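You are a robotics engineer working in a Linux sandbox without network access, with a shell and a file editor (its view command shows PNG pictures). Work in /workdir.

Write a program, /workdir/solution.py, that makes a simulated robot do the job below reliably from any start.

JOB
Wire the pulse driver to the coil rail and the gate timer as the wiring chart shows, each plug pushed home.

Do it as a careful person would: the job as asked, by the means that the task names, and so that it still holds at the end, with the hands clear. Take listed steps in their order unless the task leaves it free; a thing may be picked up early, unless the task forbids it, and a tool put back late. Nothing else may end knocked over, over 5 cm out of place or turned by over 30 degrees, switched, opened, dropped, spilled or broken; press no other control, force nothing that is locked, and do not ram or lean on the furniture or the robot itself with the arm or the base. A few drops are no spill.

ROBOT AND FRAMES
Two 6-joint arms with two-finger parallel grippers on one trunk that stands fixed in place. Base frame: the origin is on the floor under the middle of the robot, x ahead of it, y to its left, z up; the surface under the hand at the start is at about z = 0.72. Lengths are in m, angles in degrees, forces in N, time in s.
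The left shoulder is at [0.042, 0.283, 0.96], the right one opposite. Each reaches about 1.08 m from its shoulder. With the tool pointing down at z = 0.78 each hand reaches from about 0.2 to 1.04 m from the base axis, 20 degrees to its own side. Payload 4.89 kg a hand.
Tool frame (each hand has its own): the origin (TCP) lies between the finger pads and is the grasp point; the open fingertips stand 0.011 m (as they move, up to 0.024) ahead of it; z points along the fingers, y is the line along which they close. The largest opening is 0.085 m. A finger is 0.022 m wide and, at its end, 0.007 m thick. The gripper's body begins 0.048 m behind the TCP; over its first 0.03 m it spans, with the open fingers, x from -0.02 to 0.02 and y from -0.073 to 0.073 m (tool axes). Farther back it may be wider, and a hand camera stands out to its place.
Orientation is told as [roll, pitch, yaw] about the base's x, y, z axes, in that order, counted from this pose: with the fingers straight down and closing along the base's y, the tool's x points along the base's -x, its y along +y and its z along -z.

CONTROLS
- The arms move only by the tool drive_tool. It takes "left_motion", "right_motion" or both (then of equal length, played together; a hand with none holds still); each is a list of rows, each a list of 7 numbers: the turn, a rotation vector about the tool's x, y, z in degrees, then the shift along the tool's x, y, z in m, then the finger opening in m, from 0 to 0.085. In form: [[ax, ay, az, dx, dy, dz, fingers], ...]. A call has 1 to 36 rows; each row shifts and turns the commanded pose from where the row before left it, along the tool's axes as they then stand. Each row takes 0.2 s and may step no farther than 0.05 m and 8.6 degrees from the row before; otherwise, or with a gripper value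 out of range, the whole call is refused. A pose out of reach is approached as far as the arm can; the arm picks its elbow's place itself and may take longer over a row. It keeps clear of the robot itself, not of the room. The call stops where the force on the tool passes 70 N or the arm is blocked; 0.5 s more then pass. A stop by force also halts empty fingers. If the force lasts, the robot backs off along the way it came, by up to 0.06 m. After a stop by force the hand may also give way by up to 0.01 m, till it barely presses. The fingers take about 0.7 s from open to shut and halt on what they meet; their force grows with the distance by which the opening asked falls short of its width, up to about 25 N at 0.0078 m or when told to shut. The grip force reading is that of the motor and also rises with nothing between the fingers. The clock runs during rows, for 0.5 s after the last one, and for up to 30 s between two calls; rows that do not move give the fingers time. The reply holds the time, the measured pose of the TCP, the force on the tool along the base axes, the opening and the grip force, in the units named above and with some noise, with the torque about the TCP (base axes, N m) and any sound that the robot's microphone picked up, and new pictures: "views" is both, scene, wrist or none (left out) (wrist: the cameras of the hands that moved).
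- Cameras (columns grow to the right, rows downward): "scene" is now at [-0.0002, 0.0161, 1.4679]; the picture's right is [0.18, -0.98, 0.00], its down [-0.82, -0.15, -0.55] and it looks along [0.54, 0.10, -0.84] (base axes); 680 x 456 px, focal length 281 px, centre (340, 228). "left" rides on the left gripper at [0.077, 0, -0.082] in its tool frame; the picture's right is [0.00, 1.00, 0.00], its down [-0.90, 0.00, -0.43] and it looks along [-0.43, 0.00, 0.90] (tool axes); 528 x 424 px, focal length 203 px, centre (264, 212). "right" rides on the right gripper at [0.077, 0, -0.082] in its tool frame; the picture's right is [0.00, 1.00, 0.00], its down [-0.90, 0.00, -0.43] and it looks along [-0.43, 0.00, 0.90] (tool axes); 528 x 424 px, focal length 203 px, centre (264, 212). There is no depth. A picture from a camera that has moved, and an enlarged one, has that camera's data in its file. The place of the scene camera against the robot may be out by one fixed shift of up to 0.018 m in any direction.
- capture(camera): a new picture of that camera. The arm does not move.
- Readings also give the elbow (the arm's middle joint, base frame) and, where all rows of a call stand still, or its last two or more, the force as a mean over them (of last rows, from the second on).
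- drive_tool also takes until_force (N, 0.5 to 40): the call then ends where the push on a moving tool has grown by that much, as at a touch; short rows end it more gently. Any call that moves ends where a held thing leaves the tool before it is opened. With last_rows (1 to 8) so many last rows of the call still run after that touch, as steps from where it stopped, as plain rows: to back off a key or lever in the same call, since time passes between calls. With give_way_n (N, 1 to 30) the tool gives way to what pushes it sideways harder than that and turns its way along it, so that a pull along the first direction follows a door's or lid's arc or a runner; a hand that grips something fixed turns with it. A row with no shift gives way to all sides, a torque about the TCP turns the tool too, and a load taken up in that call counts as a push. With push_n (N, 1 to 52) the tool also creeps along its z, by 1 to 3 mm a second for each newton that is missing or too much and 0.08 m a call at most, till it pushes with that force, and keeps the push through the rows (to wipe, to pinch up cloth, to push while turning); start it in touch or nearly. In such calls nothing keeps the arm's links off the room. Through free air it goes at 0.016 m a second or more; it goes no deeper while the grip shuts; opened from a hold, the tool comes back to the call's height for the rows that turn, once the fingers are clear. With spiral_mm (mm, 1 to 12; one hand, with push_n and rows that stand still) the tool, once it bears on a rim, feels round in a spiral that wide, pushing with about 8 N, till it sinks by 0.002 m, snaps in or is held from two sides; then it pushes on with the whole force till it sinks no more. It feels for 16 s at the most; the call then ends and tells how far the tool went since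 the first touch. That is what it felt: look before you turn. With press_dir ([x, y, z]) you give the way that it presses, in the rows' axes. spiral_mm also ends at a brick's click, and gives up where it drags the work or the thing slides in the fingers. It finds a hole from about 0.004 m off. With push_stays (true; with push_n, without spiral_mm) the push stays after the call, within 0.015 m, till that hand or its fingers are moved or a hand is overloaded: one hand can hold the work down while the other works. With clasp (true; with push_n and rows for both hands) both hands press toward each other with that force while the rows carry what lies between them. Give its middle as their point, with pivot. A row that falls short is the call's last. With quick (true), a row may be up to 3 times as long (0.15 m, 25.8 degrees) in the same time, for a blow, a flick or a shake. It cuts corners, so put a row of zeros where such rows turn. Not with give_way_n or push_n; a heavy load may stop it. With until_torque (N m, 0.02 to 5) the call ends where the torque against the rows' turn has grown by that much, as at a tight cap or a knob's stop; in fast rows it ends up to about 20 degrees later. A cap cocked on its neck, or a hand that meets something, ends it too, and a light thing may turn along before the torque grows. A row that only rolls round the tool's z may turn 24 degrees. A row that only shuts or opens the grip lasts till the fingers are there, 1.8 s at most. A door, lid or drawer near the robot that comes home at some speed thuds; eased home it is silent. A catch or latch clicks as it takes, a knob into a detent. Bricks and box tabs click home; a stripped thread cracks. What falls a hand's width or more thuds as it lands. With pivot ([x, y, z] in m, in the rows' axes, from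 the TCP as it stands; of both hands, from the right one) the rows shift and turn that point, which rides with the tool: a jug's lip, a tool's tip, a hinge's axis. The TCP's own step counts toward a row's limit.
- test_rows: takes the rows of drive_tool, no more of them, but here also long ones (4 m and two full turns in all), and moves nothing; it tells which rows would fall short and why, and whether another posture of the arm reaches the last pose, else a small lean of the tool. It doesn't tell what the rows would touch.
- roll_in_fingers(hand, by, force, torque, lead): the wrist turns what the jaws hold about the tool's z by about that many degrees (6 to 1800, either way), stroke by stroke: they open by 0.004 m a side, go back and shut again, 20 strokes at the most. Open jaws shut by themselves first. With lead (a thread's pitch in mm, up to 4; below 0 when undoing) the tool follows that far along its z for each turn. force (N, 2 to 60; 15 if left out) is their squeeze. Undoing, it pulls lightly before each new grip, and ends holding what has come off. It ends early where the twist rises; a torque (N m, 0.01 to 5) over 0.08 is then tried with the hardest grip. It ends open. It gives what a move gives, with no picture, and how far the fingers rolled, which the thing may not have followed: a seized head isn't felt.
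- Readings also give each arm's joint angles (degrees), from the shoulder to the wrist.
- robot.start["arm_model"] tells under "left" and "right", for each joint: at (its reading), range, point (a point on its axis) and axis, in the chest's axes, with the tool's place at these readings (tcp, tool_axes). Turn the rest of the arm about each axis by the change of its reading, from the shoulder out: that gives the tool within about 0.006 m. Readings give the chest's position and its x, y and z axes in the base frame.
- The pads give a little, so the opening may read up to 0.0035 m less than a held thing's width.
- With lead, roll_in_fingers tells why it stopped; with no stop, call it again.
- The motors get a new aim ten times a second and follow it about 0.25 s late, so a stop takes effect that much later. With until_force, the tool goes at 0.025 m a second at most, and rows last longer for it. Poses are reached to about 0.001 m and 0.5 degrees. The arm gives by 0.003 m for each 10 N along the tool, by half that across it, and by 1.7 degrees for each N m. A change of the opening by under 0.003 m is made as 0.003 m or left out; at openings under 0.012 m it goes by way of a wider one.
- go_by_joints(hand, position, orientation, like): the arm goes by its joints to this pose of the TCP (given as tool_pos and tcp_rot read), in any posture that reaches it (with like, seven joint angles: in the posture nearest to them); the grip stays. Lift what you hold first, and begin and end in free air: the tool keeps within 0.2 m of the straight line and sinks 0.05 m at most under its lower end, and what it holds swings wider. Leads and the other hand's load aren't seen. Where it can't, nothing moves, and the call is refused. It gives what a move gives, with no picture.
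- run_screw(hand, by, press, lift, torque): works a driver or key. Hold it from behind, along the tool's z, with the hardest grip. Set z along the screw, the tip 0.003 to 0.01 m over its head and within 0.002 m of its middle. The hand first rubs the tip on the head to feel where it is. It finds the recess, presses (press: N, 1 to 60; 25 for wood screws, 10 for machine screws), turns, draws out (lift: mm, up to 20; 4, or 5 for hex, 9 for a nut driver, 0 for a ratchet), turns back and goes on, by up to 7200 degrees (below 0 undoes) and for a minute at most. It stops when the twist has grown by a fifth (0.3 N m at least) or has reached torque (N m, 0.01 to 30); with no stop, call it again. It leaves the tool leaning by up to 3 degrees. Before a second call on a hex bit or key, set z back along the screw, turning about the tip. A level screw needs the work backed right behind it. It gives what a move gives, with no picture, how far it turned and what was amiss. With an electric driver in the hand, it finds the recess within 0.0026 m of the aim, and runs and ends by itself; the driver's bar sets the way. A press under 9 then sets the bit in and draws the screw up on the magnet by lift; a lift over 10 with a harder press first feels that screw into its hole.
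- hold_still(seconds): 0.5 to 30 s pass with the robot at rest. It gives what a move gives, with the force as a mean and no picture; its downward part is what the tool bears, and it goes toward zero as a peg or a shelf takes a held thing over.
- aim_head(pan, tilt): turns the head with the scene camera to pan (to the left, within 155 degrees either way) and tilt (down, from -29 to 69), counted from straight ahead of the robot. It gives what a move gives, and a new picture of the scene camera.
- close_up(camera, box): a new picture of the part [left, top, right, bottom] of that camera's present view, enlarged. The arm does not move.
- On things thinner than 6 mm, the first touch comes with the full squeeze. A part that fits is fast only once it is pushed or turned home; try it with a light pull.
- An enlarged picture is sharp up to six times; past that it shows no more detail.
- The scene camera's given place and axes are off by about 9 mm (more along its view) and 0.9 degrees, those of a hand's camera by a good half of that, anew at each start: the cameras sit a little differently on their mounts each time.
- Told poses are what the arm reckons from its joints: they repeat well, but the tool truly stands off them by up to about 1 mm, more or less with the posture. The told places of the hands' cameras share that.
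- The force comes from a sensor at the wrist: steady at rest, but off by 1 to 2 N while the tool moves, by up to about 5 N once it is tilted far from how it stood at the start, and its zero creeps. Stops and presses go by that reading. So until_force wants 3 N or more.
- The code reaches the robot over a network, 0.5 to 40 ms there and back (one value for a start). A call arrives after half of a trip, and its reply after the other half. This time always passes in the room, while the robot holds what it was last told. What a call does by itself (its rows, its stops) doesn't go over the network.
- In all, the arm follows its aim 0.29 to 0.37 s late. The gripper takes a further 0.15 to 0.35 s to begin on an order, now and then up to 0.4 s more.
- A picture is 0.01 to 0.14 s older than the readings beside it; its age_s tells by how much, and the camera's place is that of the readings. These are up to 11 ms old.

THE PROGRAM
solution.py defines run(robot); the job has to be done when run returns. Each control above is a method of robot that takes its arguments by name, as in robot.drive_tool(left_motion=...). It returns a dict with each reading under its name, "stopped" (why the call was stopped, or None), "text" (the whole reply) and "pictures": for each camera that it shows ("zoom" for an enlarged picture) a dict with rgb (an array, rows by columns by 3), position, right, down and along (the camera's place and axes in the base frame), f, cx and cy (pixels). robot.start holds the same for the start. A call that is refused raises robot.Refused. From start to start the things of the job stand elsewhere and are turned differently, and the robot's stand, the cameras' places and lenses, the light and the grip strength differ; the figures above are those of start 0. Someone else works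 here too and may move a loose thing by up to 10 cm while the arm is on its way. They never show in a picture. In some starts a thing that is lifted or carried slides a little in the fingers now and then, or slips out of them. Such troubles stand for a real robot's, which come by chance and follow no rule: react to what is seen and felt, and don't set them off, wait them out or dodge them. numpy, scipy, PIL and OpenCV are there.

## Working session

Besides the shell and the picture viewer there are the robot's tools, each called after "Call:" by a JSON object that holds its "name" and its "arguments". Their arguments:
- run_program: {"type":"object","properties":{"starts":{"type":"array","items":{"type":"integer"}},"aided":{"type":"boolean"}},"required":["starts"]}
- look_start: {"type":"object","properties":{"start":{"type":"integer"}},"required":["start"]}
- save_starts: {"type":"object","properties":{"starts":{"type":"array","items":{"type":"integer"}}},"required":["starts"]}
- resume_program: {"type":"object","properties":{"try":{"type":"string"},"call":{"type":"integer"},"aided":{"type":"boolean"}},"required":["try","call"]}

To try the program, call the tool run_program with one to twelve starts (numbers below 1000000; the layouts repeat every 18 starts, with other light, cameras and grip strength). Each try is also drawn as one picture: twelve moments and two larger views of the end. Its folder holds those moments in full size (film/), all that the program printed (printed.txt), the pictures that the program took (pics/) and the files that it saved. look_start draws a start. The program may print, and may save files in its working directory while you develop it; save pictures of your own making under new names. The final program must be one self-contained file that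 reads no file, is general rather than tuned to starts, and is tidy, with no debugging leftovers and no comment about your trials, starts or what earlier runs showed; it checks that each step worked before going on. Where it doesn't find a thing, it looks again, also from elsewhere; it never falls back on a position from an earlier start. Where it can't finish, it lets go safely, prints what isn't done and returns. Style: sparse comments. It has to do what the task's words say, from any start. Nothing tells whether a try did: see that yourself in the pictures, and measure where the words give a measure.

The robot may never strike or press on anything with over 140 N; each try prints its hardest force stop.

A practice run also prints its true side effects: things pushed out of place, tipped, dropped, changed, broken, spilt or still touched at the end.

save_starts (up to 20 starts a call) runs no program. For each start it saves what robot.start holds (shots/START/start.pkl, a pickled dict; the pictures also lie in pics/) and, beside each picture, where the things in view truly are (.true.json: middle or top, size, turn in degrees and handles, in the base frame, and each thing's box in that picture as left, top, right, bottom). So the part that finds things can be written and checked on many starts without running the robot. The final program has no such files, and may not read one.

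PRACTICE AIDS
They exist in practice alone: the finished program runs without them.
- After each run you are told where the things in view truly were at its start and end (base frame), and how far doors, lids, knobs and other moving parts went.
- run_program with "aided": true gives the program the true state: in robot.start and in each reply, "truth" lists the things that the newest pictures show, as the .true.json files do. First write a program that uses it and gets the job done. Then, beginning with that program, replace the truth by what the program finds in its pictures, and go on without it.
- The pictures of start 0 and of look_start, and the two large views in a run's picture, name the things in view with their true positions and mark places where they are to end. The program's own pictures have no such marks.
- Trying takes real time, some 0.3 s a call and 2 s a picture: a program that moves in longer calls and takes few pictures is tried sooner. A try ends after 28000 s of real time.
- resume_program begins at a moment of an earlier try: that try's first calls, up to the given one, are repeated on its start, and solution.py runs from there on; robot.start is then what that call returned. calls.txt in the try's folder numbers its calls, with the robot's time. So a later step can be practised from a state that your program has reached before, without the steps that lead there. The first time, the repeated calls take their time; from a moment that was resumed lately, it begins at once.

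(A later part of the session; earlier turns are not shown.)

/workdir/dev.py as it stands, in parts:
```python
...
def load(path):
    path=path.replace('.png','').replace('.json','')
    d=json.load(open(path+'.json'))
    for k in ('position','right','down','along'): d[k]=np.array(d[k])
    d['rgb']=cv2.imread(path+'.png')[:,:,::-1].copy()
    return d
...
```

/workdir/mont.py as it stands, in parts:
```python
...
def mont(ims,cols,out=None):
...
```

View /workdir/v/a.png

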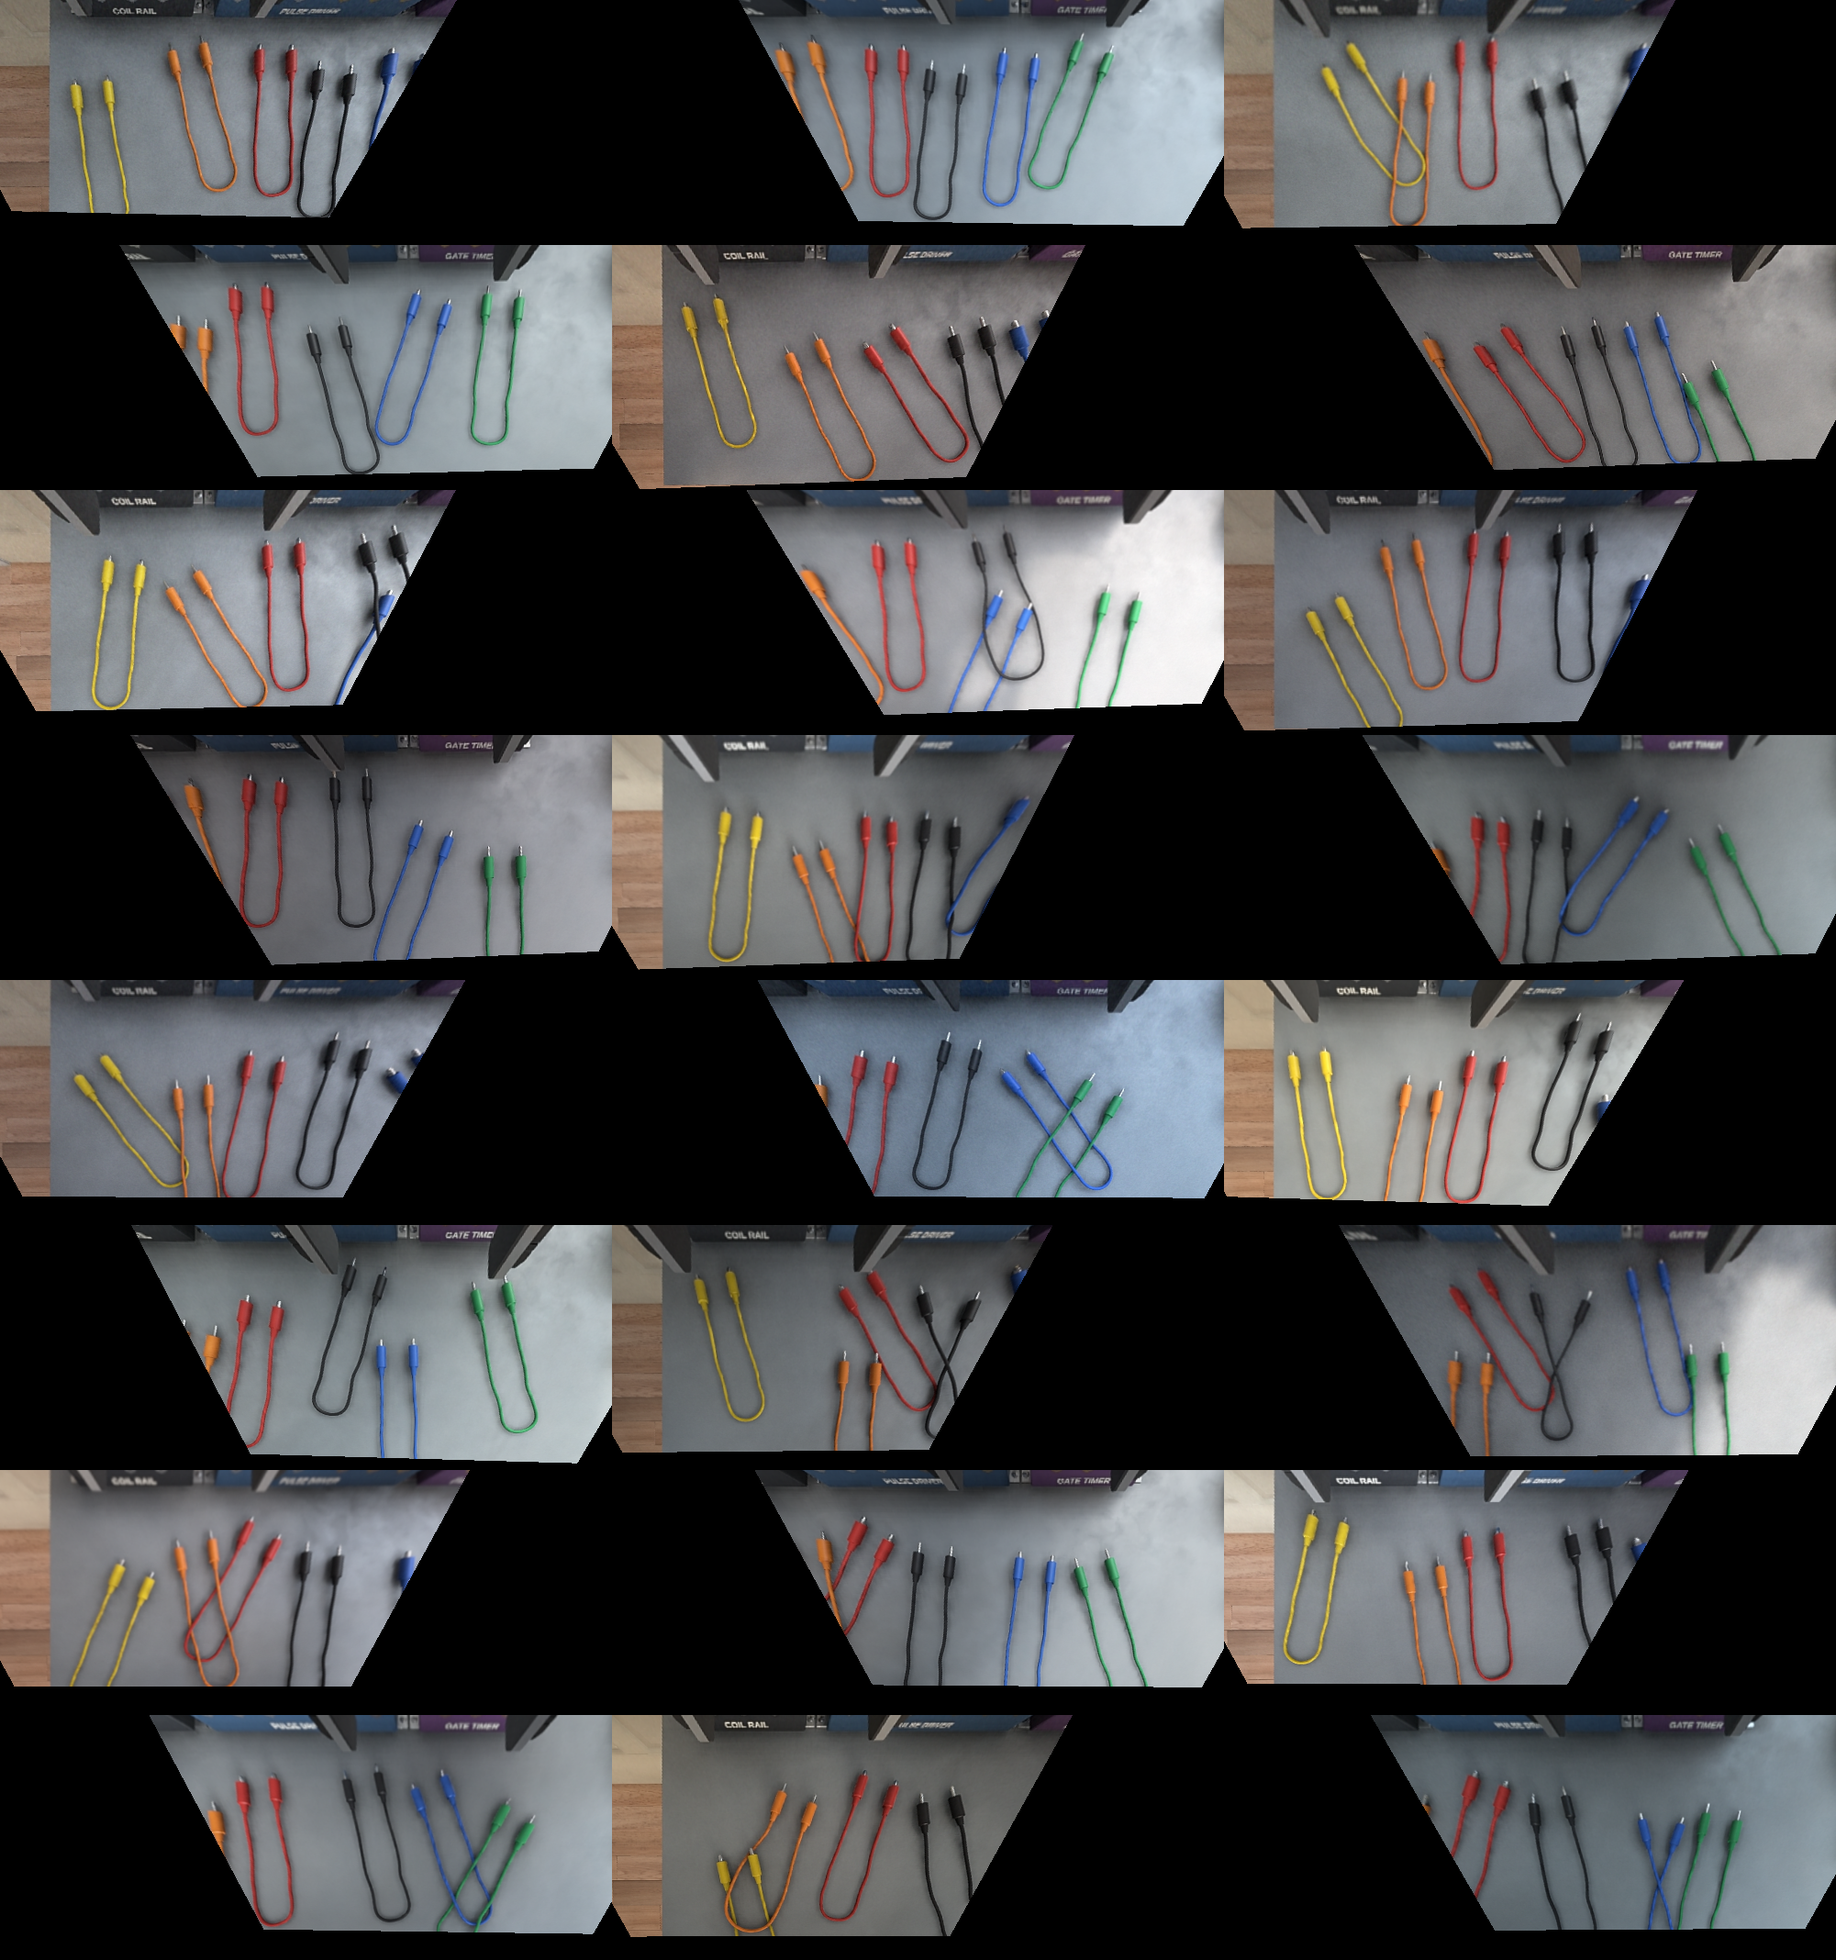

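View /workdir/v/b.png

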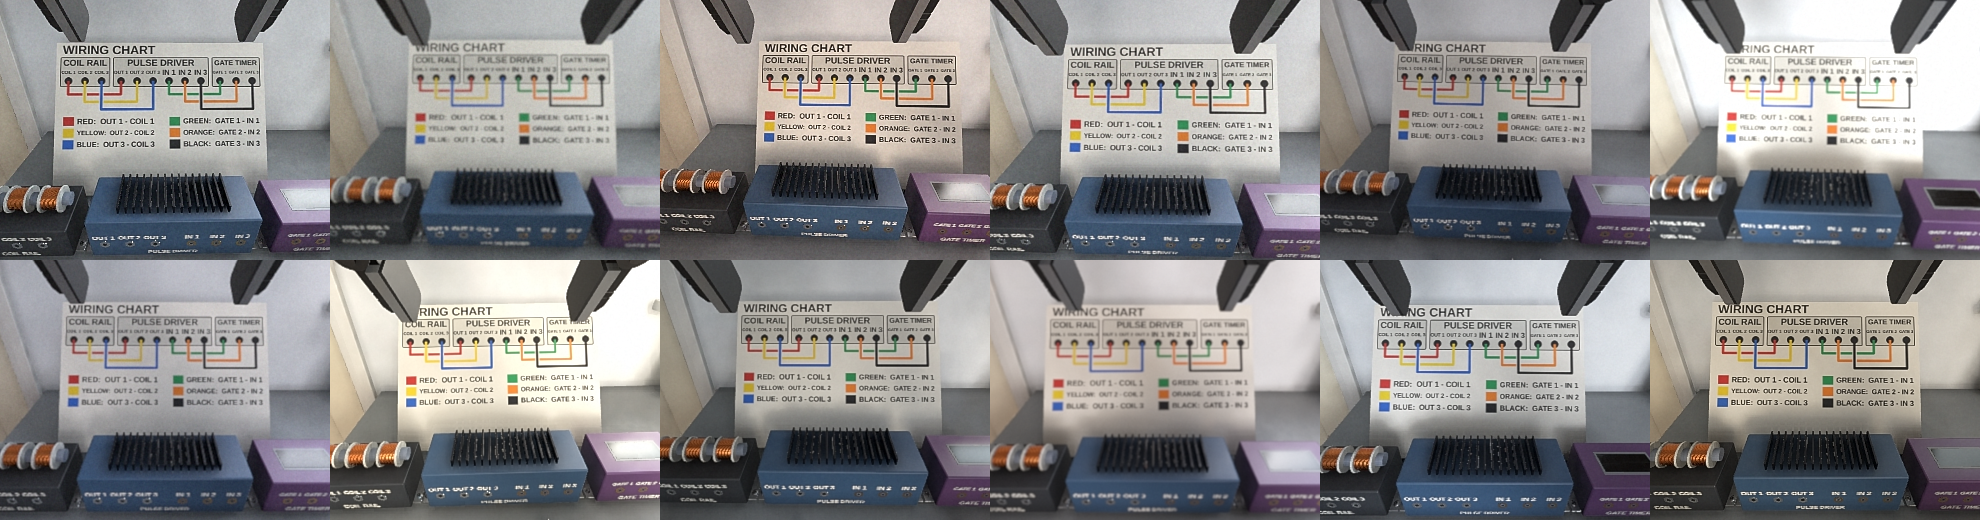

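```bash
cd /workdir; ls; ls src runs; cat src/a_core.py
```

```text
base.py
cal006.pkl
dev.py
mont.py
pics
runs
shots
solution.py
src
start0
t_cal.py
t_col.py
t_rough.py
v
vw.py
runs:
002_start0
003_start0
004_start0
005_start0
006_start0
006_start1
006_start11
006_start14
006_start16
006_start17
006_start2
006_start3
006_start4
006_start5
006_start7
006_start9

src:
a_core.py
b_boxes.py
c_sockets.py
x_gather.py
"""Wires the pulse driver to the coil rail and the gate timer as the wiring chart shows."""
import itertools

import cv2
import numpy as np
from scipy import ndimage
from scipy.optimize import least_squares
from scipy.spatial import cKDTree
from scipy.spatial.transform import Rotation

HANDS = ('left', 'right')
UP = np.array([0.0, 0.0, 1.0])
FINGERS_DOWN = np.diag([-1.0, 1.0, -1.0])
CAMERA_AT = np.array([0.077, 0.0, -0.082])
CAMERA_AXIS = np.array([-0.43, 0.0, 0.903])
OPEN = 0.085

TABLE = 0.72
SOCKET_Z = TABLE + 0.033
BOX_TOP = TABLE + 0.07
NUT_ACROSS = 0.0132
NAMES = [f'{group} {n}' for group in ('COIL', 'OUT', 'IN', 'GATE') for n in (1, 2, 3)]
# Per socket: its box, and how far it sits to the left of that box's middle.
SOCKET_BOX = np.array([0] * 3 + [1] * 6 + [2] * 3)
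SOCKET_SIDE = np.array([36, 0, -36, 98, 62, 26, -26, -62, -98, 36, 0, -36]) / 1000


class Trouble(Exception):
    """A step that did not work."""


def unit(v):
    return v / np.linalg.norm(v, axis=-1, keepdims=True)


def heading(yaw):
    return np.array([np.cos(yaw), np.sin(yaw), 0.0])


def beside(yaw):
    return np.array([-np.sin(yaw), np.cos(yaw), 0.0])


def wrap(angle):
    return (angle + np.pi) % (2 * np.pi) - np.pi


def attitude(yaw, pitch=0.0, roll=0.0):
    return Rotation.from_euler('xyz', [roll, pitch, yaw]).as_matrix() @ FINGERS_DOWN


def turned(rotvec):
    return Rotation.from_rotvec(rotvec).as_matrix()


def turn_between(a, b):
    return Rotation.from_matrix(a.T @ b).as_rotvec()


def sample(image, px, border=cv2.BORDER_REPLICATE):
    px = np.asarray(px, np.float32) - 0.5
    flat = px.reshape(-1, px.shape[-2], 2) if px.ndim > 1 else px.reshape(1, 1, 2)
    out = cv2.remap(image, flat[..., 0], flat[..., 1], cv2.INTER_LINEAR, borderMode=border)
    return out.reshape(px.shape[:-1] + image.shape[2:])


def blur(image, sigma):
    return cv2.GaussianBlur(image, (0, 0), sigma)


class View:
    """A picture and its camera; mount is the camera's shift and turn against its told place."""

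    def __init__(self, picture, mount=np.zeros(6)):
        self.picture = picture
        self.rgb = np.asarray(picture['rgb'], np.float32)
        self.f = picture['f']
        self.centre = np.array([picture['cx'], picture['cy']])
        self.size = np.array(self.rgb.shape[1::-1])
        self.told_at = np.array(picture['position'], float)
        axes = np.column_stack([picture[k] for k in ('right', 'down', 'along')])
        self.told_axes = Rotation.from_matrix(axes).as_matrix()
        self.set_mount(mount)

    def set_mount(self, mount):
        self.at = self.told_at + self.told_axes @ mount[:3]
        self.axes = self.told_axes @ turned(mount[3:])

    def project(self, points):
        local = (np.asarray(points) - self.at) @ self.axes
        return self.centre + self.f * local[..., :2] / np.maximum(local[..., 2:], 1e-3)

    def ray(self, px):
        flat = (np.asarray(px) - self.centre) / self.f
        return unit(np.concatenate([flat, np.ones(flat.shape[:-1] + (1,))], -1) @ self.axes.T)

    def on_plane(self, px, point, normal=UP):
        ray = self.ray(px)
        return self.at + ray * ((point - self.at) @ normal / (ray @ normal))[..., None]

    def holds(self, px, margin=1):
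        return np.all((px > margin) & (px < self.size - margin), axis=-1)


class Sheet:
    """A regular grid on a plane: columns run along right, rows along down."""

    def __init__(self, middle, right, down, width, height, step):
        self.right, self.down, self.step = right, down, step
        self.shape = (int(round(height / step)), int(round(width / step)))
        self.origin = middle - step * (right * (self.shape[1] - 1) + down * (self.shape[0] - 1)) / 2

    def point(self, col, row):
        col, row = np.asarray(col, float)[..., None], np.asarray(row, float)[..., None]
        return self.origin + self.step * (col * self.right + row * self.down)

    def cell(self, points):
        d = (np.asarray(points) - self.origin) / self.step
        return np.stack([d @ self.right, d @ self.down], -1)

    def points(self):
        return self.point(*np.meshgrid(np.arange(self.shape[1]), np.arange(self.shape[0])))

    def draw(self, view):
        px = view.project(self.points())
        return sample(view.rgb, px), view.holds(px)


class Arms:
    """Moves the hands along waypoints and keeps track of their commanded poses."""

    def __init__(self, robot):
        self.robot = robot
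        self.reading = robot.start
        self.aim = {h: self.pose(h) for h in HANDS}
        self.grip = {h: min(self.width(h), OPEN) for h in HANDS}
        self.mount = {h: np.zeros(6) for h in HANDS}

    def pose(self, hand):
        roll, pitch, yaw = np.radians(self.reading[hand + '_tcp_rot'])
        return np.array(self.reading[hand + '_tool_pos']), attitude(yaw, pitch, roll)

    def width(self, hand):
        return self.reading[hand + '_width']

    def force(self, hand):
        return np.array(self.reading[hand + '_force'])

    def rows(self, hand, path, step):
        at, axes = self.aim[hand]
        rows = []
        for target, target_axes, grip in path:
            grip = self.grip[hand] if grip is None else grip
            turn, shift = turn_between(axes, target_axes), target - at
            n = int(np.ceil(max(np.linalg.norm(shift) / step, np.linalg.norm(turn) / np.radians(8.4), 1)))
            for _ in range(n):
                rows.append([float(v) for v in (*np.degrees(turn / n), *(axes.T @ shift / n), grip)])
                axes = axes @ turned(turn / n)
            at, axes, self.grip[hand] = target, target_axes, grip
        return rows

    def move(self, paths, step=0.048, settle=0, loaded=False, **options):
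        """paths: for each hand a list of (place, axes, opening or None)."""
        rows = {h: self.rows(h, path, step) for h, path in paths.items()}
        count = max(map(len, rows.values())) + settle
        for h in rows:
            rows[h] += [[0.0] * 6 + [float(self.grip[h])]] * (count - len(rows[h]))
        for first in range(0, count, 36):
            motions = {h + '_motion': r[first:first + 36] for h, r in rows.items()}
            self.reading = self.robot.drive_tool(**motions, **options)
            if self.reading['stopped']:
                break
        for h, path in paths.items():
            at, axes = self.pose(h)
            target, target_axes, _ = path[-1]
            if self.reading['stopped'] or (not loaded and np.linalg.norm(at - target) > 0.004):
                self.aim[h] = at, axes
            elif loaded:
                self.aim[h] = target, target_axes
            else:
                self.aim[h] = (target + 0.3 * (at - target),
                               target_axes @ turned(0.3 * turn_between(target_axes, axes)))
        return self.reading

    def travel(self, paths, **options):
        """A move through free air that has to arrive."""
        reading = self.move(paths, **options)
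        for h, path in paths.items():
            if reading['stopped'] or np.linalg.norm(self.pose(h)[0] - path[-1][0]) > 0.006:
                raise Trouble(f"the {h} hand did not arrive ({reading['stopped']})")
        return reading

    def camera(self, hand):
        """The hand's camera where it is now, without a new picture."""
        at, axes = self.pose(hand)
        along = axes @ unit(CAMERA_AXIS)
        picture = dict(self.robot.start['pictures'][hand], position=at + axes @ CAMERA_AT,
                       right=axes[:, 1], down=np.cross(along, axes[:, 1]), along=along)
        return View(picture, self.mount[hand])

    def look(self, hand, points=None, most=6.0):
        """A new picture, enlarged so that it just holds the given points."""
        if points is not None:
            camera = self.camera(hand)
            px = camera.project(points).reshape(-1, 2)
            low, high = np.maximum(px.min(0), 0), np.minimum(px.max(0), camera.size)
            half = camera.size / 2 * max(((high - low) / camera.size).max(), 1 / most)
            if half[0] < 0.45 * camera.size[0]:
                middle = np.clip((low + high) / 2, half, camera.size - half)
                box = [int(round(v)) for v in (*(middle - half), *(middle + half))]
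                return View(self.robot.close_up(camera=hand, box=box)['pictures']['zoom'], self.mount[hand])
        return View(self.robot.capture(camera=hand)['pictures'][hand], self.mount[hand])


def gazing(target, distance, yaw, pitch, roll=0.0):
    """The tool's pose that puts the target in the middle of the hand's picture."""
    axes = attitude(yaw, pitch, roll)
    return target - axes @ (distance * unit(CAMERA_AXIS) + CAMERA_AT), axes


def balanced(rgb, grey):
    return rgb * (np.mean(grey) / np.maximum(grey, 1))


def hue_and_chroma(rgb):
    hsv = cv2.cvtColor(np.asarray(rgb, np.float32).reshape(-1, 1, 3), cv2.COLOR_RGB2HSV).reshape(np.shape(rgb))
    return hsv[..., 0], hsv[..., 1], hsv[..., 2]


def hue_gap(hue, other):
    return np.abs((hue - other + 180) % 360 - 180)
```

```bash
cd /workdir; cat src/b_boxes.py src/c_sockets.py src/x_gather.py; cat dev.py t_cal.py vw.py mont.py
```

```text
def blobs(mask, sheet, least):
    count, _, stats, middles = cv2.connectedComponentsWithStats(mask.astype(np.uint8))
    found = [(stats[i, 4] * sheet.step ** 2, sheet.point(*middles[i])) for i in range(1, count)]
    return sorted((b for b in found if b[0] > least), key=lambda b: -b[0])


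def rough_boxes(view):
    """The three boxes (x, y, z, yaw of each front) from the purple timer and the blue driver, or None."""
    sheet = Sheet(np.array([0.65, 0.0, BOX_TOP]), -beside(0), -heading(0), 1.6, 0.9, 0.003)
    rgb, seen = sheet.draw(view)
    _, chroma, value = hue_and_chroma(rgb)
    plain = seen & (chroma < 0.25) & (value > 70) & (value < 235)
    if plain.sum() < 200:
        return None
    hue, chroma, value = hue_and_chroma(balanced(blur(rgb, 1), np.median(rgb[plain], axis=0)))

    def areas(middle, least):
        mask = (seen & (hue_gap(hue, middle) < 28) & (chroma > 0.2) & (value > 25)).astype(np.uint8)
        mask = cv2.morphologyEx(mask, cv2.MORPH_OPEN, np.ones((3, 3)))
        return blobs(cv2.morphologyEx(mask, cv2.MORPH_CLOSE, np.ones((13, 13))), sheet, least)

    for size, timer in areas(290, 0.004):
        for _, driver in areas(212, 0.004):
            row = driver - timer
            if size < 0.03 and 0.12 < np.linalg.norm(row) < 0.3 and row[1] > abs(row[0]):
                yaw = np.arctan2(-row[0], row[1])
                front = timer - 0.04 * heading(yaw)
                return np.array([[*(front + side * beside(yaw))[:2], SOCKET_Z, yaw] for side in (0.438, 0.216, 0)])
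    return None


def socket_places(boxes):
    own = boxes[SOCKET_BOX]
    return own[:, :3] + SOCKET_SIDE[:, None] * np.stack([beside(yaw) for yaw in own[:, 3]])


def hexagon(across, per_side):
    """Points on a nut's outline (column, row) and their outward normals."""
    angles = np.repeat(np.arange(6) * np.pi / 3, per_side)
    normals = np.stack([np.cos(angles), np.sin(angles)], -1)
    along = np.tile(np.linspace(-0.2, 0.2, per_side), 6)[:, None] * across
    return normals * across / 2 + along * normals[:, ::-1] * [-1, 1], normals


def nut_scores(rgb, step):
    """How much each cell of a front panel looks like a dark hole in a nut."""
    image = np.log(blur(rgb, 0.0005 / step) + 12)
    rows, cols = np.indices(image.shape[:2])
    cells = np.stack([cols, rows], -1) + 0.5
    angles = np.arange(12) * np.pi / 6
    ring = np.stack([np.cos(angles), np.sin(angles)], -1) / step
    nut = np.stack([sample(image, cells + 0.0053 * d) for d in ring])
    panel = np.stack([sample(image, cells + 0.0096 * d) for d in ring])
    contrast = np.sort(np.linalg.norm(nut - panel, axis=-1), axis=0)[2]
    uneven = np.median(np.linalg.norm(panel - np.median(panel, axis=0), axis=-1), axis=0)
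    hole = np.sort(nut.mean(-1), axis=0)[2] - image.mean(-1)
    return np.minimum(contrast - 2 * uneven, 1.5 * hole)


def nut_middle(view, place, yaw):
    """The pixel of a socket's middle, from the outline of its nut, or None."""
    sheet = Sheet(place, -beside(yaw), -UP, 0.024, 0.024, 0.0002)
    rgb, seen = sheet.draw(view)
    if not seen[15:-15, 15:-15].all():
        return None
    image = blur(rgb, 1.0)
    panel = np.median(np.concatenate([image[:, :12], image[:, -12:]], 1).reshape(-1, 3), axis=0)
    outline, normals = hexagon(NUT_ACROSS / sheet.step, 7)
    middle, grow = np.array(sheet.shape[::-1]) / 2, 0.0
    for reach in (9, 6, 6):
        steps = np.arange(-reach, reach + 1)
        cuts = sample(image, (middle + outline + grow * normals)[:, None] + steps[:, None] * normals[:, None])
        fall = -np.diff(np.linalg.norm(cuts - panel, axis=-1), axis=1)
        weight = np.maximum(fall - 0.4 * fall.max(1, keepdims=True), 0) + 1e-9
        edge = weight @ (steps[1:] - 0.5) / weight.sum(1)
        design = np.column_stack([normals, np.ones(len(normals))])
        fit = least_squares(lambda p: design @ p - edge, np.zeros(3), loss='cauchy', f_scale=0.5)
        middle, grow = middle + fit.x[:2], grow + fit.x[2]
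    if np.mean(np.abs(fit.fun) < 1.3) < 0.7 or abs(grow) > 5:
        return None
    return view.project(sheet.point(*(middle - 0.5)))


def sight_group(view, boxes, group, reach):
    """The pixels of a group of three sockets that lies within reach of where it is expected."""
    places = socket_places(boxes)[3 * group:3 * group + 3]
    yaw = boxes[SOCKET_BOX[3 * group], 3]
    sheet = Sheet(places[1], -beside(yaw), -UP, 0.1 + 2 * reach, 0.03 + 2 * reach, 0.0006)
    rgb, seen = sheet.draw(view)
    score = nut_scores(rgb, sheet.step) * ndimage.binary_erosion(seen, iterations=8)
    peaks = np.argwhere((score == ndimage.maximum_filter(score, 15)) & (score > 0.04))
    peaks = sorted(peaks, key=lambda p: -score[tuple(p)])[:10]
    found = [(score[r, c], sheet.point(c, r)) for r, c in peaks]
    if reach < 0.01:
        chosen = [next((p for _, p in found if np.linalg.norm(p - place) < reach), None) for place in places]
    else:
        chosen, best = [], 0
        for trio in itertools.combinations(sorted(found, key=lambda f: -f[1] @ beside(yaw)), 3):
            a, b, c = (p for _, p in trio)
            even = np.linalg.norm(a + c - 2 * b) < 0.004 and abs(a[2] - c[2]) < 0.012
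            strength = sum(s for s, _ in trio) * (1 - np.linalg.norm(b - places[1]) / (3 * reach))
            if even and 0.06 < np.linalg.norm(a - c) < 0.086 and strength > best:
                chosen, best = [a, b, c], strength
    sights = {3 * group + k: nut_middle(view, p, yaw) for k, p in enumerate(chosen) if p is not None}
    return {k: px for k, px in sights.items() if px is not None}


def adjust(boxes, sightings):
    """Fits the boxes and both cameras' mounts to the sightings (hand, view, {socket: pixel})."""
    def unpack(p):
        return p[:12].reshape(3, 4), dict(zip(HANDS, p[12:24].reshape(2, 6))), p[24:].reshape(-1, 6)

    def misfit(p):
        now, mounts, wobble = unpack(p)
        places = socket_places(now)
        out = []
        for (hand, view, sights), extra in zip(sightings, wobble):
            view.set_mount(mounts[hand] + extra)
            seen = np.array(list(sights.values()))
            out.append(((view.project(places[list(sights)]) - seen) / view.f / 0.0005).ravel())
        out += [((now - boxes) / [0.05, 0.05, 1, 0.2]).ravel(), (now[:, 2] - SOCKET_Z) / 0.0005]
        out += [m / np.repeat([0.004, 0.007], 3) for m in mounts.values()]
        return np.concatenate(out + [(wobble / np.repeat([0.0002, 0.0005], 3)).ravel()])

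    start = np.concatenate([boxes.ravel(), np.zeros(12 + 6 * len(sightings))])
    fit = least_squares(misfit, start, x_scale=0.001, loss='soft_l1', f_scale=3.0, max_nfev=40)
    count = 2 * sum(len(s[2]) for s in sightings)
    now, mounts, _ = unpack(fit.x)
    for hand, view, _ in sightings:
        view.set_mount(mounts[hand])
    return now, mounts, np.sqrt(np.mean(fit.fun[:count] ** 2))


def socket_places(boxes):
    own = boxes[SOCKET_BOX]
    return own[:, :3] + SOCKET_SIDE[:, None] * np.stack([beside(yaw) for yaw in own[:, 3]])


def run(robot):
    arms = Arms(robot)
    boxes = rough_boxes(View(robot.start['pictures']['right']))
    yaw = boxes[0, 3]
    S = socket_places(boxes)
    part = {'left': S[:6], 'right': S[6:]}
    for dy, pitch, roll, dist in [(0, -20, 0, 0.25), (32, -12, 0, 0.24), (0, -42, 0, 0.2), (-32, -22, 0, 0.23), (0, 5, 0, 0.24)]:
        paths = {h: [(*gazing(part[h].mean(0) + 0.01 * UP, dist, yaw + np.radians(dy), np.radians(pitch), np.radians(roll)), OPEN)] for h in HANDS}
        r = arms.move(paths, settle=1)
        for h in HANDS:
            print(h, paths[h][0][0].round(4), r[h + '_tool_pos'], r[h + '_tcp_rot'], r['stopped'], r['time_s'])
            m = 0.03 if dy == 0 and pitch == -20 else 0.02
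            arms.look(h, np.concatenate([part[h] + m * beside(yaw), part[h] - m * beside(yaw)]))
    mid = boxes[1, :3]
    paths = {h: [(mid + s * 0.16 * beside(yaw) - 0.10 * heading(yaw) + 0.11 * UP, attitude(yaw), OPEN)] for h, s in (('left', 1), ('right', -1))}
    r = arms.move(paths, views='wrist')
    paths = {'left': [(*gazing(mid + 0.16 * heading(yaw) + 0.17 * UP, 0.36, yaw, np.radians(-38)), OPEN)], 'right': [(np.array([0.4, -0.45, 1.05]), attitude(0), OPEN)]}
    r = arms.move(paths)
    arms.look('left')
    print(r['text'])
import json,glob,numpy as np,cv2
def load(path):
    path=path.replace('.png','').replace('.json','')
    d=json.load(open(path+'.json'))
    for k in ('position','right','down','along'): d[k]=np.array(d[k])
    d['rgb']=cv2.imread(path+'.png')[:,:,::-1].copy()
    return d
def proj(p,X):
    d=np.asarray(X)-p['position']
    z=d@p['along']
    return np.stack([p['cx']+p['f']*(d@p['right'])/z,p['cy']+p['f']*(d@p['down'])/z],-1)
def ray(p,u,v):
    d=p['along']+p['right']*(u-p['cx'])/p['f']+p['down']*(v-p['cy'])/p['f']
    return d/np.linalg.norm(d)
def tri(obs):
    A=np.zeros((3,3));b=np.zeros(3)
    for p,u,v in obs:
        d=ray(p,u,v);M=np.eye(3)-np.outer(d,d);A+=M;b+=M@p['position']
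    X=np.linalg.solve(A,b)
    return X,[np.round(proj(p,X)-[u,v],1) for p,u,v in obs]
def warp(p,o,a,b,w,h,res):
    u,v=np.meshgrid(np.arange(w),np.arange(h))
    X=o+u[...,None]*res*np.array(a)+v[...,None]*res*np.array(b)
    m=proj(p,X).astype(np.float32)-0.5
    return cv2.remap(p['rgb'],m[...,0],m[...,1],cv2.INTER_LINEAR)
import pickle,glob,sys,time
from dev import load
from mont import mont
exec(open('src/a_core.py').read()+open('src/b_boxes.py').read()+open('src/c_sockets.py').read())
np.set_printoptions(precision=4,suppress=True,linewidth=200)
res={};ims=[]
for s in [0,1,2,3,4,5,7,9,11,14,16,17]:
    d=f'runs/006_start{s}/pics/'
    t0=time.time()
    boxes=rough_boxes(View(load(d+'000_right')))
    fs=sorted(glob.glob(d+'*zoom.png'))
    S=[];cnt=[]
    mounts={h:np.zeros(6) for h in HANDS}
    for k,f in enumerate(fs):
        h=HANDS[k%2]; v=View(load(f),mounts[h])
        sg={}
        for g in ((0,1) if h=='left' else (2,3)):
            sg.update(sight_group(v,boxes,g,0.035 if k<2 else 0.007))
        cnt.append(len(sg))
        if sg: S.append((h,v,sg))
        if k%2==1: boxes,mounts,rms=adjust(boxes,S)
    print(s,cnt,'rms %.2f'%rms,'t %.1f'%(time.time()-t0))
    print('   ',boxes[1,:3],np.degrees(boxes[:,3]).round(2),(boxes[0,:3]-boxes[1,:3]),(boxes[2,:3]-boxes[1,:3]),'L',(mounts['left']*1000).round(1),'R',(mounts['right']*1000).round(1))
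    res[s]=(boxes,mounts)
    P=socket_places(boxes)
    row=[]
    for h,v,sg in S:
        for i in (0,4) if h=='left' else (7,11):
            row.append(Sheet(P[i],-beside(boxes[SOCKET_BOX[i],3]),-UP,0.02,0.02,0.0002).draw(v)[0][:,:,::-1].astype(np.uint8))
    ims+=row+[row[0]*0]*(20-len(row))
mont(ims,20,'v/a.png')
pickle.dump(res,open('cal006.pkl','wb'))
import sys,glob
from mont import *
run=sys.argv[1]; a=int(sys.argv[2]); b=int(sys.argv[3]); cols=int(sys.argv[4]) if len(sys.argv)>4 else 4
d=glob.glob(f'runs/{run}*')[0]
f=[x for x in sorted(glob.glob(d+'/pics/*.png')) if a<=int(x.split('/')[-1].split('_')[0])<=b]
ims=[]
for x in f:
    i=cv2.imread(x)
    if i.shape[1]>528: i=cv2.resize(i,None,fx=528/i.shape[1],fy=528/i.shape[1],interpolation=cv2.INTER_AREA)
    cv2.putText(i,x.split('/')[-1][:-4],(4,16),0,0.55,(0,255,255),2);ims.append(i)
print(len(ims))
mont(ims,cols,sys.argv[5] if len(sys.argv)>5 else 'v/a.png')
import cv2,sys,numpy as np
def mont(ims,cols,out=None):
    h=max(i.shape[0] for i in ims); w=max(i.shape[1] for i in ims)
    rows=(len(ims)+cols-1)//cols
    M=np.zeros((rows*h,cols*w,3),np.uint8)
    for k,i in enumerate(ims):
        if i.ndim==2: i=cv2.cvtColor(i,cv2.COLOR_GRAY2BGR)
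        M[k//cols*h:k//cols*h+i.shape[0],k%cols*w:k%cols*w+i.shape[1]]=i
    if out: cv2.imwrite(out,M)
    return M
```

```bash
cd /workdir; ls runs/006_start0/pics runs/006_start2/pics; cat runs/006_start0/printed.txt | tail -40; python3 - <<'E'
import json
print(json.dumps(json.load(open('shots/2/pics/000_right.true.json')))[:3000])
E
ls shots/2 shots/2/pics
```

```text
runs/006_start0/pics:
000_left.json
000_left.png
000_right.json
000_right.png
000_scene.json
000_scene.png
002_zoom.json
002_zoom.png
003_zoom.json
003_zoom.png
005_zoom.json
005_zoom.png
006_zoom.json
006_zoom.png
009_zoom.json
009_zoom.png
010_zoom.json
010_zoom.png
012_zoom.json
012_zoom.png
013_zoom.json
013_zoom.png
015_zoom.json
015_zoom.png
016_zoom.json
016_zoom.png
017_left.json
017_left.png
017_right.json
017_right.png
020_left.json
020_left.png

runs/006_start2/pics:
000_left.json
000_left.png
000_right.json
000_right.png
000_scene.json
000_scene.png
002_zoom.json
002_zoom.png
003_zoom.json
003_zoom.png
005_zoom.json
005_zoom.png
006_zoom.json
006_zoom.png
009_zoom.json
009_zoom.png
010_zoom.json
010_zoom.png
012_zoom.json
012_zoom.png
013_zoom.json
013_zoom.png
015_zoom.json
015_zoom.png
016_zoom.json
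016_zoom.png
017_left.json
017_left.png
017_right.json
017_right.png
020_left.json
020_left.png
left [0.5581 0.1491 0.8876] [0.5579, 0.1496, 0.8872] [0.1, -20.0, -0.9] None 1.9
right [ 0.5524 -0.1318  0.8876] [0.5528, -0.132, 0.8883] [0.0, -20.1, -1.2] None 1.9
left [0.5899 0.1201 0.8893] [0.5897, 0.1199, 0.889] [0.0, -12.1, 30.8] None 3.6
right [ 0.5842 -0.1609  0.8893] [0.5841, -0.1614, 0.8894] [0.3, -12.0, 30.6] None 3.6
left [0.5633 0.149  0.8302] [0.5631, 0.1493, 0.8304] [-0.2, -41.8, -1.2] None 5.7
right [ 0.5576 -0.1319  0.8302] [0.5577, -0.1315, 0.8304] [-0.1, -41.8, -1.1] None 5.7
left [0.5795 0.1844 0.8713] [0.5797, 0.184, 0.8714] [0.0, -21.8, -33.1] None 7.6
right [ 0.5738 -0.0965  0.8713] [0.5729, -0.0961, 0.8716] [-0.1, -22.2, -32.9] None 7.6
left [0.6216 0.1478 0.8995] [0.6213, 0.1482, 0.8994] [0.1, 5.0, -1.2] None 9.5
right [ 0.6159 -0.1331  0.8995] [0.6158, -0.1338, 0.899] [0.0, 5.1, -1.1] None 9.5
time_s: 12.9
left_tool_pos: [0.5821, 0.0066, 1.0671]
left_tcp_rot: [-0.1, -38.0, -0.9]
left_force: [0.7, 0.5, 1.4]
left_moment: [-0.08, 0.23, -0.06]
left_width: 0.0851
left_finger_force: 0.0
left_joint angles: [33.7, 13.8, 0.0, 101.9, 149.1, 109.4, 26.9]
left_elbow: [0.14, 0.358, 1.3729]
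right_tool_pos: [0.3997, -0.4495, 1.0504]
right_tcp_rot: [0.2, -0.2, 0.0]
right_force: [0.0, 0.6, -0.3]
right_moment: [-0.07, 0.02, -0.02]
right_width: 0.0851
right_finger_force: 0.1
right_joint angles: [-28.3, -24.3, 0.0, 122.4, 98.1, 89.7, -28.3]
right_elbow: [-0.0909, -0.331, 1.3471]
left joints allow a turn about the tool's z of: [200.0, -140.0]
right joints allow a turn about the tool's z of: [200.0, -140.0]
chest position: [-0.0001, -0.0001, 0.9598]
chest axes: [[1.0, -0.0001, 0.0], [0.0001, 1.0, 0.0001], [0.0, -0.0001, 1.0]]
head pan, tilt: [10.6, 56.6]
{"time_s": 0.0, "things": [{"name": "red lead", "centre": [0.334, 0.023, 0.723], "corners": [[0.271, -0.003, 0.722], [0.291, -0.028, 0.722], [0.414, 0.051, 0.726], [0.391, 0.086, 0.726]], "top_z": 0.727, "box": [327, 0, 385, 80]}, {"name": "red plug", "centre": [0.409, 0.098, 0.726], "size": [0.012, 0.012, 0.048], "yaw": -56.0, "tilt": 90, "foot_top_z": [0.72, 0.732], "box": [382, 63, 395, 89]}, {"name": "red plug", "centre": [0.432, 0.064, 0.726], "size": [0.012, 0.012, 0.048], "yaw": -56.0, "tilt": 90, "foot_top_z": [0.72, 0.732], "box": [360, 78, 373, 104]}, {"name": "yellow lead", "centre": [0.363, 0.292, 0.723], "corners": [[0.294, 0.289, 0.722], [0.305, 0.258, 0.722], [0.448, 0.293, 0.726], [0.437, 0.333, 0.726]], "top_z": 0.727, "box": [483, 0, 528, 100]}, {"name": "yellow plug", "centre": [0.458, 0.339, 0.726], "size": [0.012, 0.012, 0.048], "yaw": -76.0, "tilt": 90, "foot_top_z": [0.72, 0.732], "box": [498, 93, 511, 120]}, {"name": "yellow plug", "centre": [0.469, 0.298, 0.726], "size": [0.012, 0.012, 0.048], "yaw": -76.0, "tilt": 90, "foot_top_z": [0.72, 0.732], "box": [476, 99, 488, 125]}, {"name": "blue lead", "centre": [0.339, -0.144, 0.723], "corners": [[0.267, -0.154, 0.722], [0.278, -0.182, 0.722],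 [0.424, -0.139, 0.726], [0.412, -0.099, 0.726]], "top_z": 0.727, "box": [233, 0, 282, 86]}, {"name": "blue plug", "centre": [0.432, -0.092, 0.726], "size": [0.012, 0.012, 0.048], "yaw": -72.0, "tilt": 90, "foot_top_z": [0.72, 0.732], "box": [279, 77, 289, 105]}, {"name": "blue plug", "centre": [0.445, -0.132, 0.726], "size": [0.012, 0.012, 0.048], "yaw": -72.0, "tilt": 90, "foot_top_z": [0.72, 0.732], "box": [258, 85, 268, 113]}, {"name": "green lead", "centre": [0.274, -0.232, 0.723], "corners": [[0.205, -0.245, 0.721], [0.222, -0.277, 0.722], [0.358, -0.217, 0.726], [0.341, -0.179, 0.726]], "top_z": 0.727, "box": [193, 0, 235, 40]}, {"name": "green plug", "centre": [0.363, -0.169, 0.726], "size": [0.012, 0.012, 0.052], "yaw": -66.0, "tilt": 90, "foot_top_z": [0.72, 0.732], "box": [233, 26, 249, 62]}, {"name": "green plug", "centre": [0.38, -0.207, 0.726], "size": [0.012, 0.012, 0.052], "yaw": -66.0, "tilt": 90, "foot_top_z": [0.72, 0.733], "box": [212, 39, 228, 73]}, {"name": "orange lead", "centre": [0.314, 0.141, 0.723], "corners": [[0.247, 0.126, 0.722], [0.262, 0.097, 0.722], [0.397, 0.156, 0.726], [0.38, 0.194, 0.726]], "top_z": 0.727, "box": [410, 0, 448, 68]}, {"name": "orange plug", "centre": [0.402, 0.204, 0.726], "size": [0.012, 0.012, 0.052], "yaw": -66.0, "tilt": 90, "foot_top_z": [0.72, 0.732], "box": [443, 55, 452, 87]}, {"name": "orange plug", "centre": [0.419, 0.166, 0.726], "size": [0.012, 0.012, 0.052], "yaw": -66.0, "tilt": 90, "foot_top_z": [0.72, 0.732], "box": [418, 67, 428, 98]}, {"name": "black lead", "centre": [0.327, -0.059, 0.723], "corners": [[0.257, -0.063, 0.722], [0.27, -0.097, 0.722], [0.413, -0.056, 0.726], [0.401, -0.016, 0.726]], "top_z": 0.727, "box": [288, 0, 328, 78]}]}
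shots/2:
pics
start.pkl

shots/2/pics:
000_left.json
000_left.png
000_left.true.json
000_right.json
000_right.png
000_right.true.json
000_scene.json
000_scene.png
000_scene.true.json
```

```bash
cd /workdir; python3 - <<'E'
import glob,cv2
from mont import mont
ims=[]
for s in [0,2,3,7]:
    fs=sorted(glob.glob(f'runs/006_start{s}/pics/*_left.png')+glob.glob(f'runs/006_start{s}/pics/*_right.png'))
    print(fs)
    for f in fs[2:]:
        ims.append(cv2.imread(f))
mont(ims,3,'v/a.png')
E
```

```text
['runs/006_start0/pics/000_left.png', 'runs/006_start0/pics/000_right.png', 'runs/006_start0/pics/017_left.png', 'runs/006_start0/pics/017_right.png', 'runs/006_start0/pics/020_left.png']
['runs/006_start2/pics/000_left.png', 'runs/006_start2/pics/000_right.png', 'runs/006_start2/pics/017_left.png', 'runs/006_start2/pics/017_right.png', 'runs/006_start2/pics/020_left.png']
['runs/006_start3/pics/000_left.png', 'runs/006_start3/pics/000_right.png', 'runs/006_start3/pics/017_left.png', 'runs/006_start3/pics/017_right.png', 'runs/006_start3/pics/020_left.png']
['runs/006_start7/pics/000_left.png', 'runs/006_start7/pics/000_right.png', 'runs/006_start7/pics/017_left.png', 'runs/006_start7/pics/017_right.png', 'runs/006_start7/pics/020_left.png']
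```

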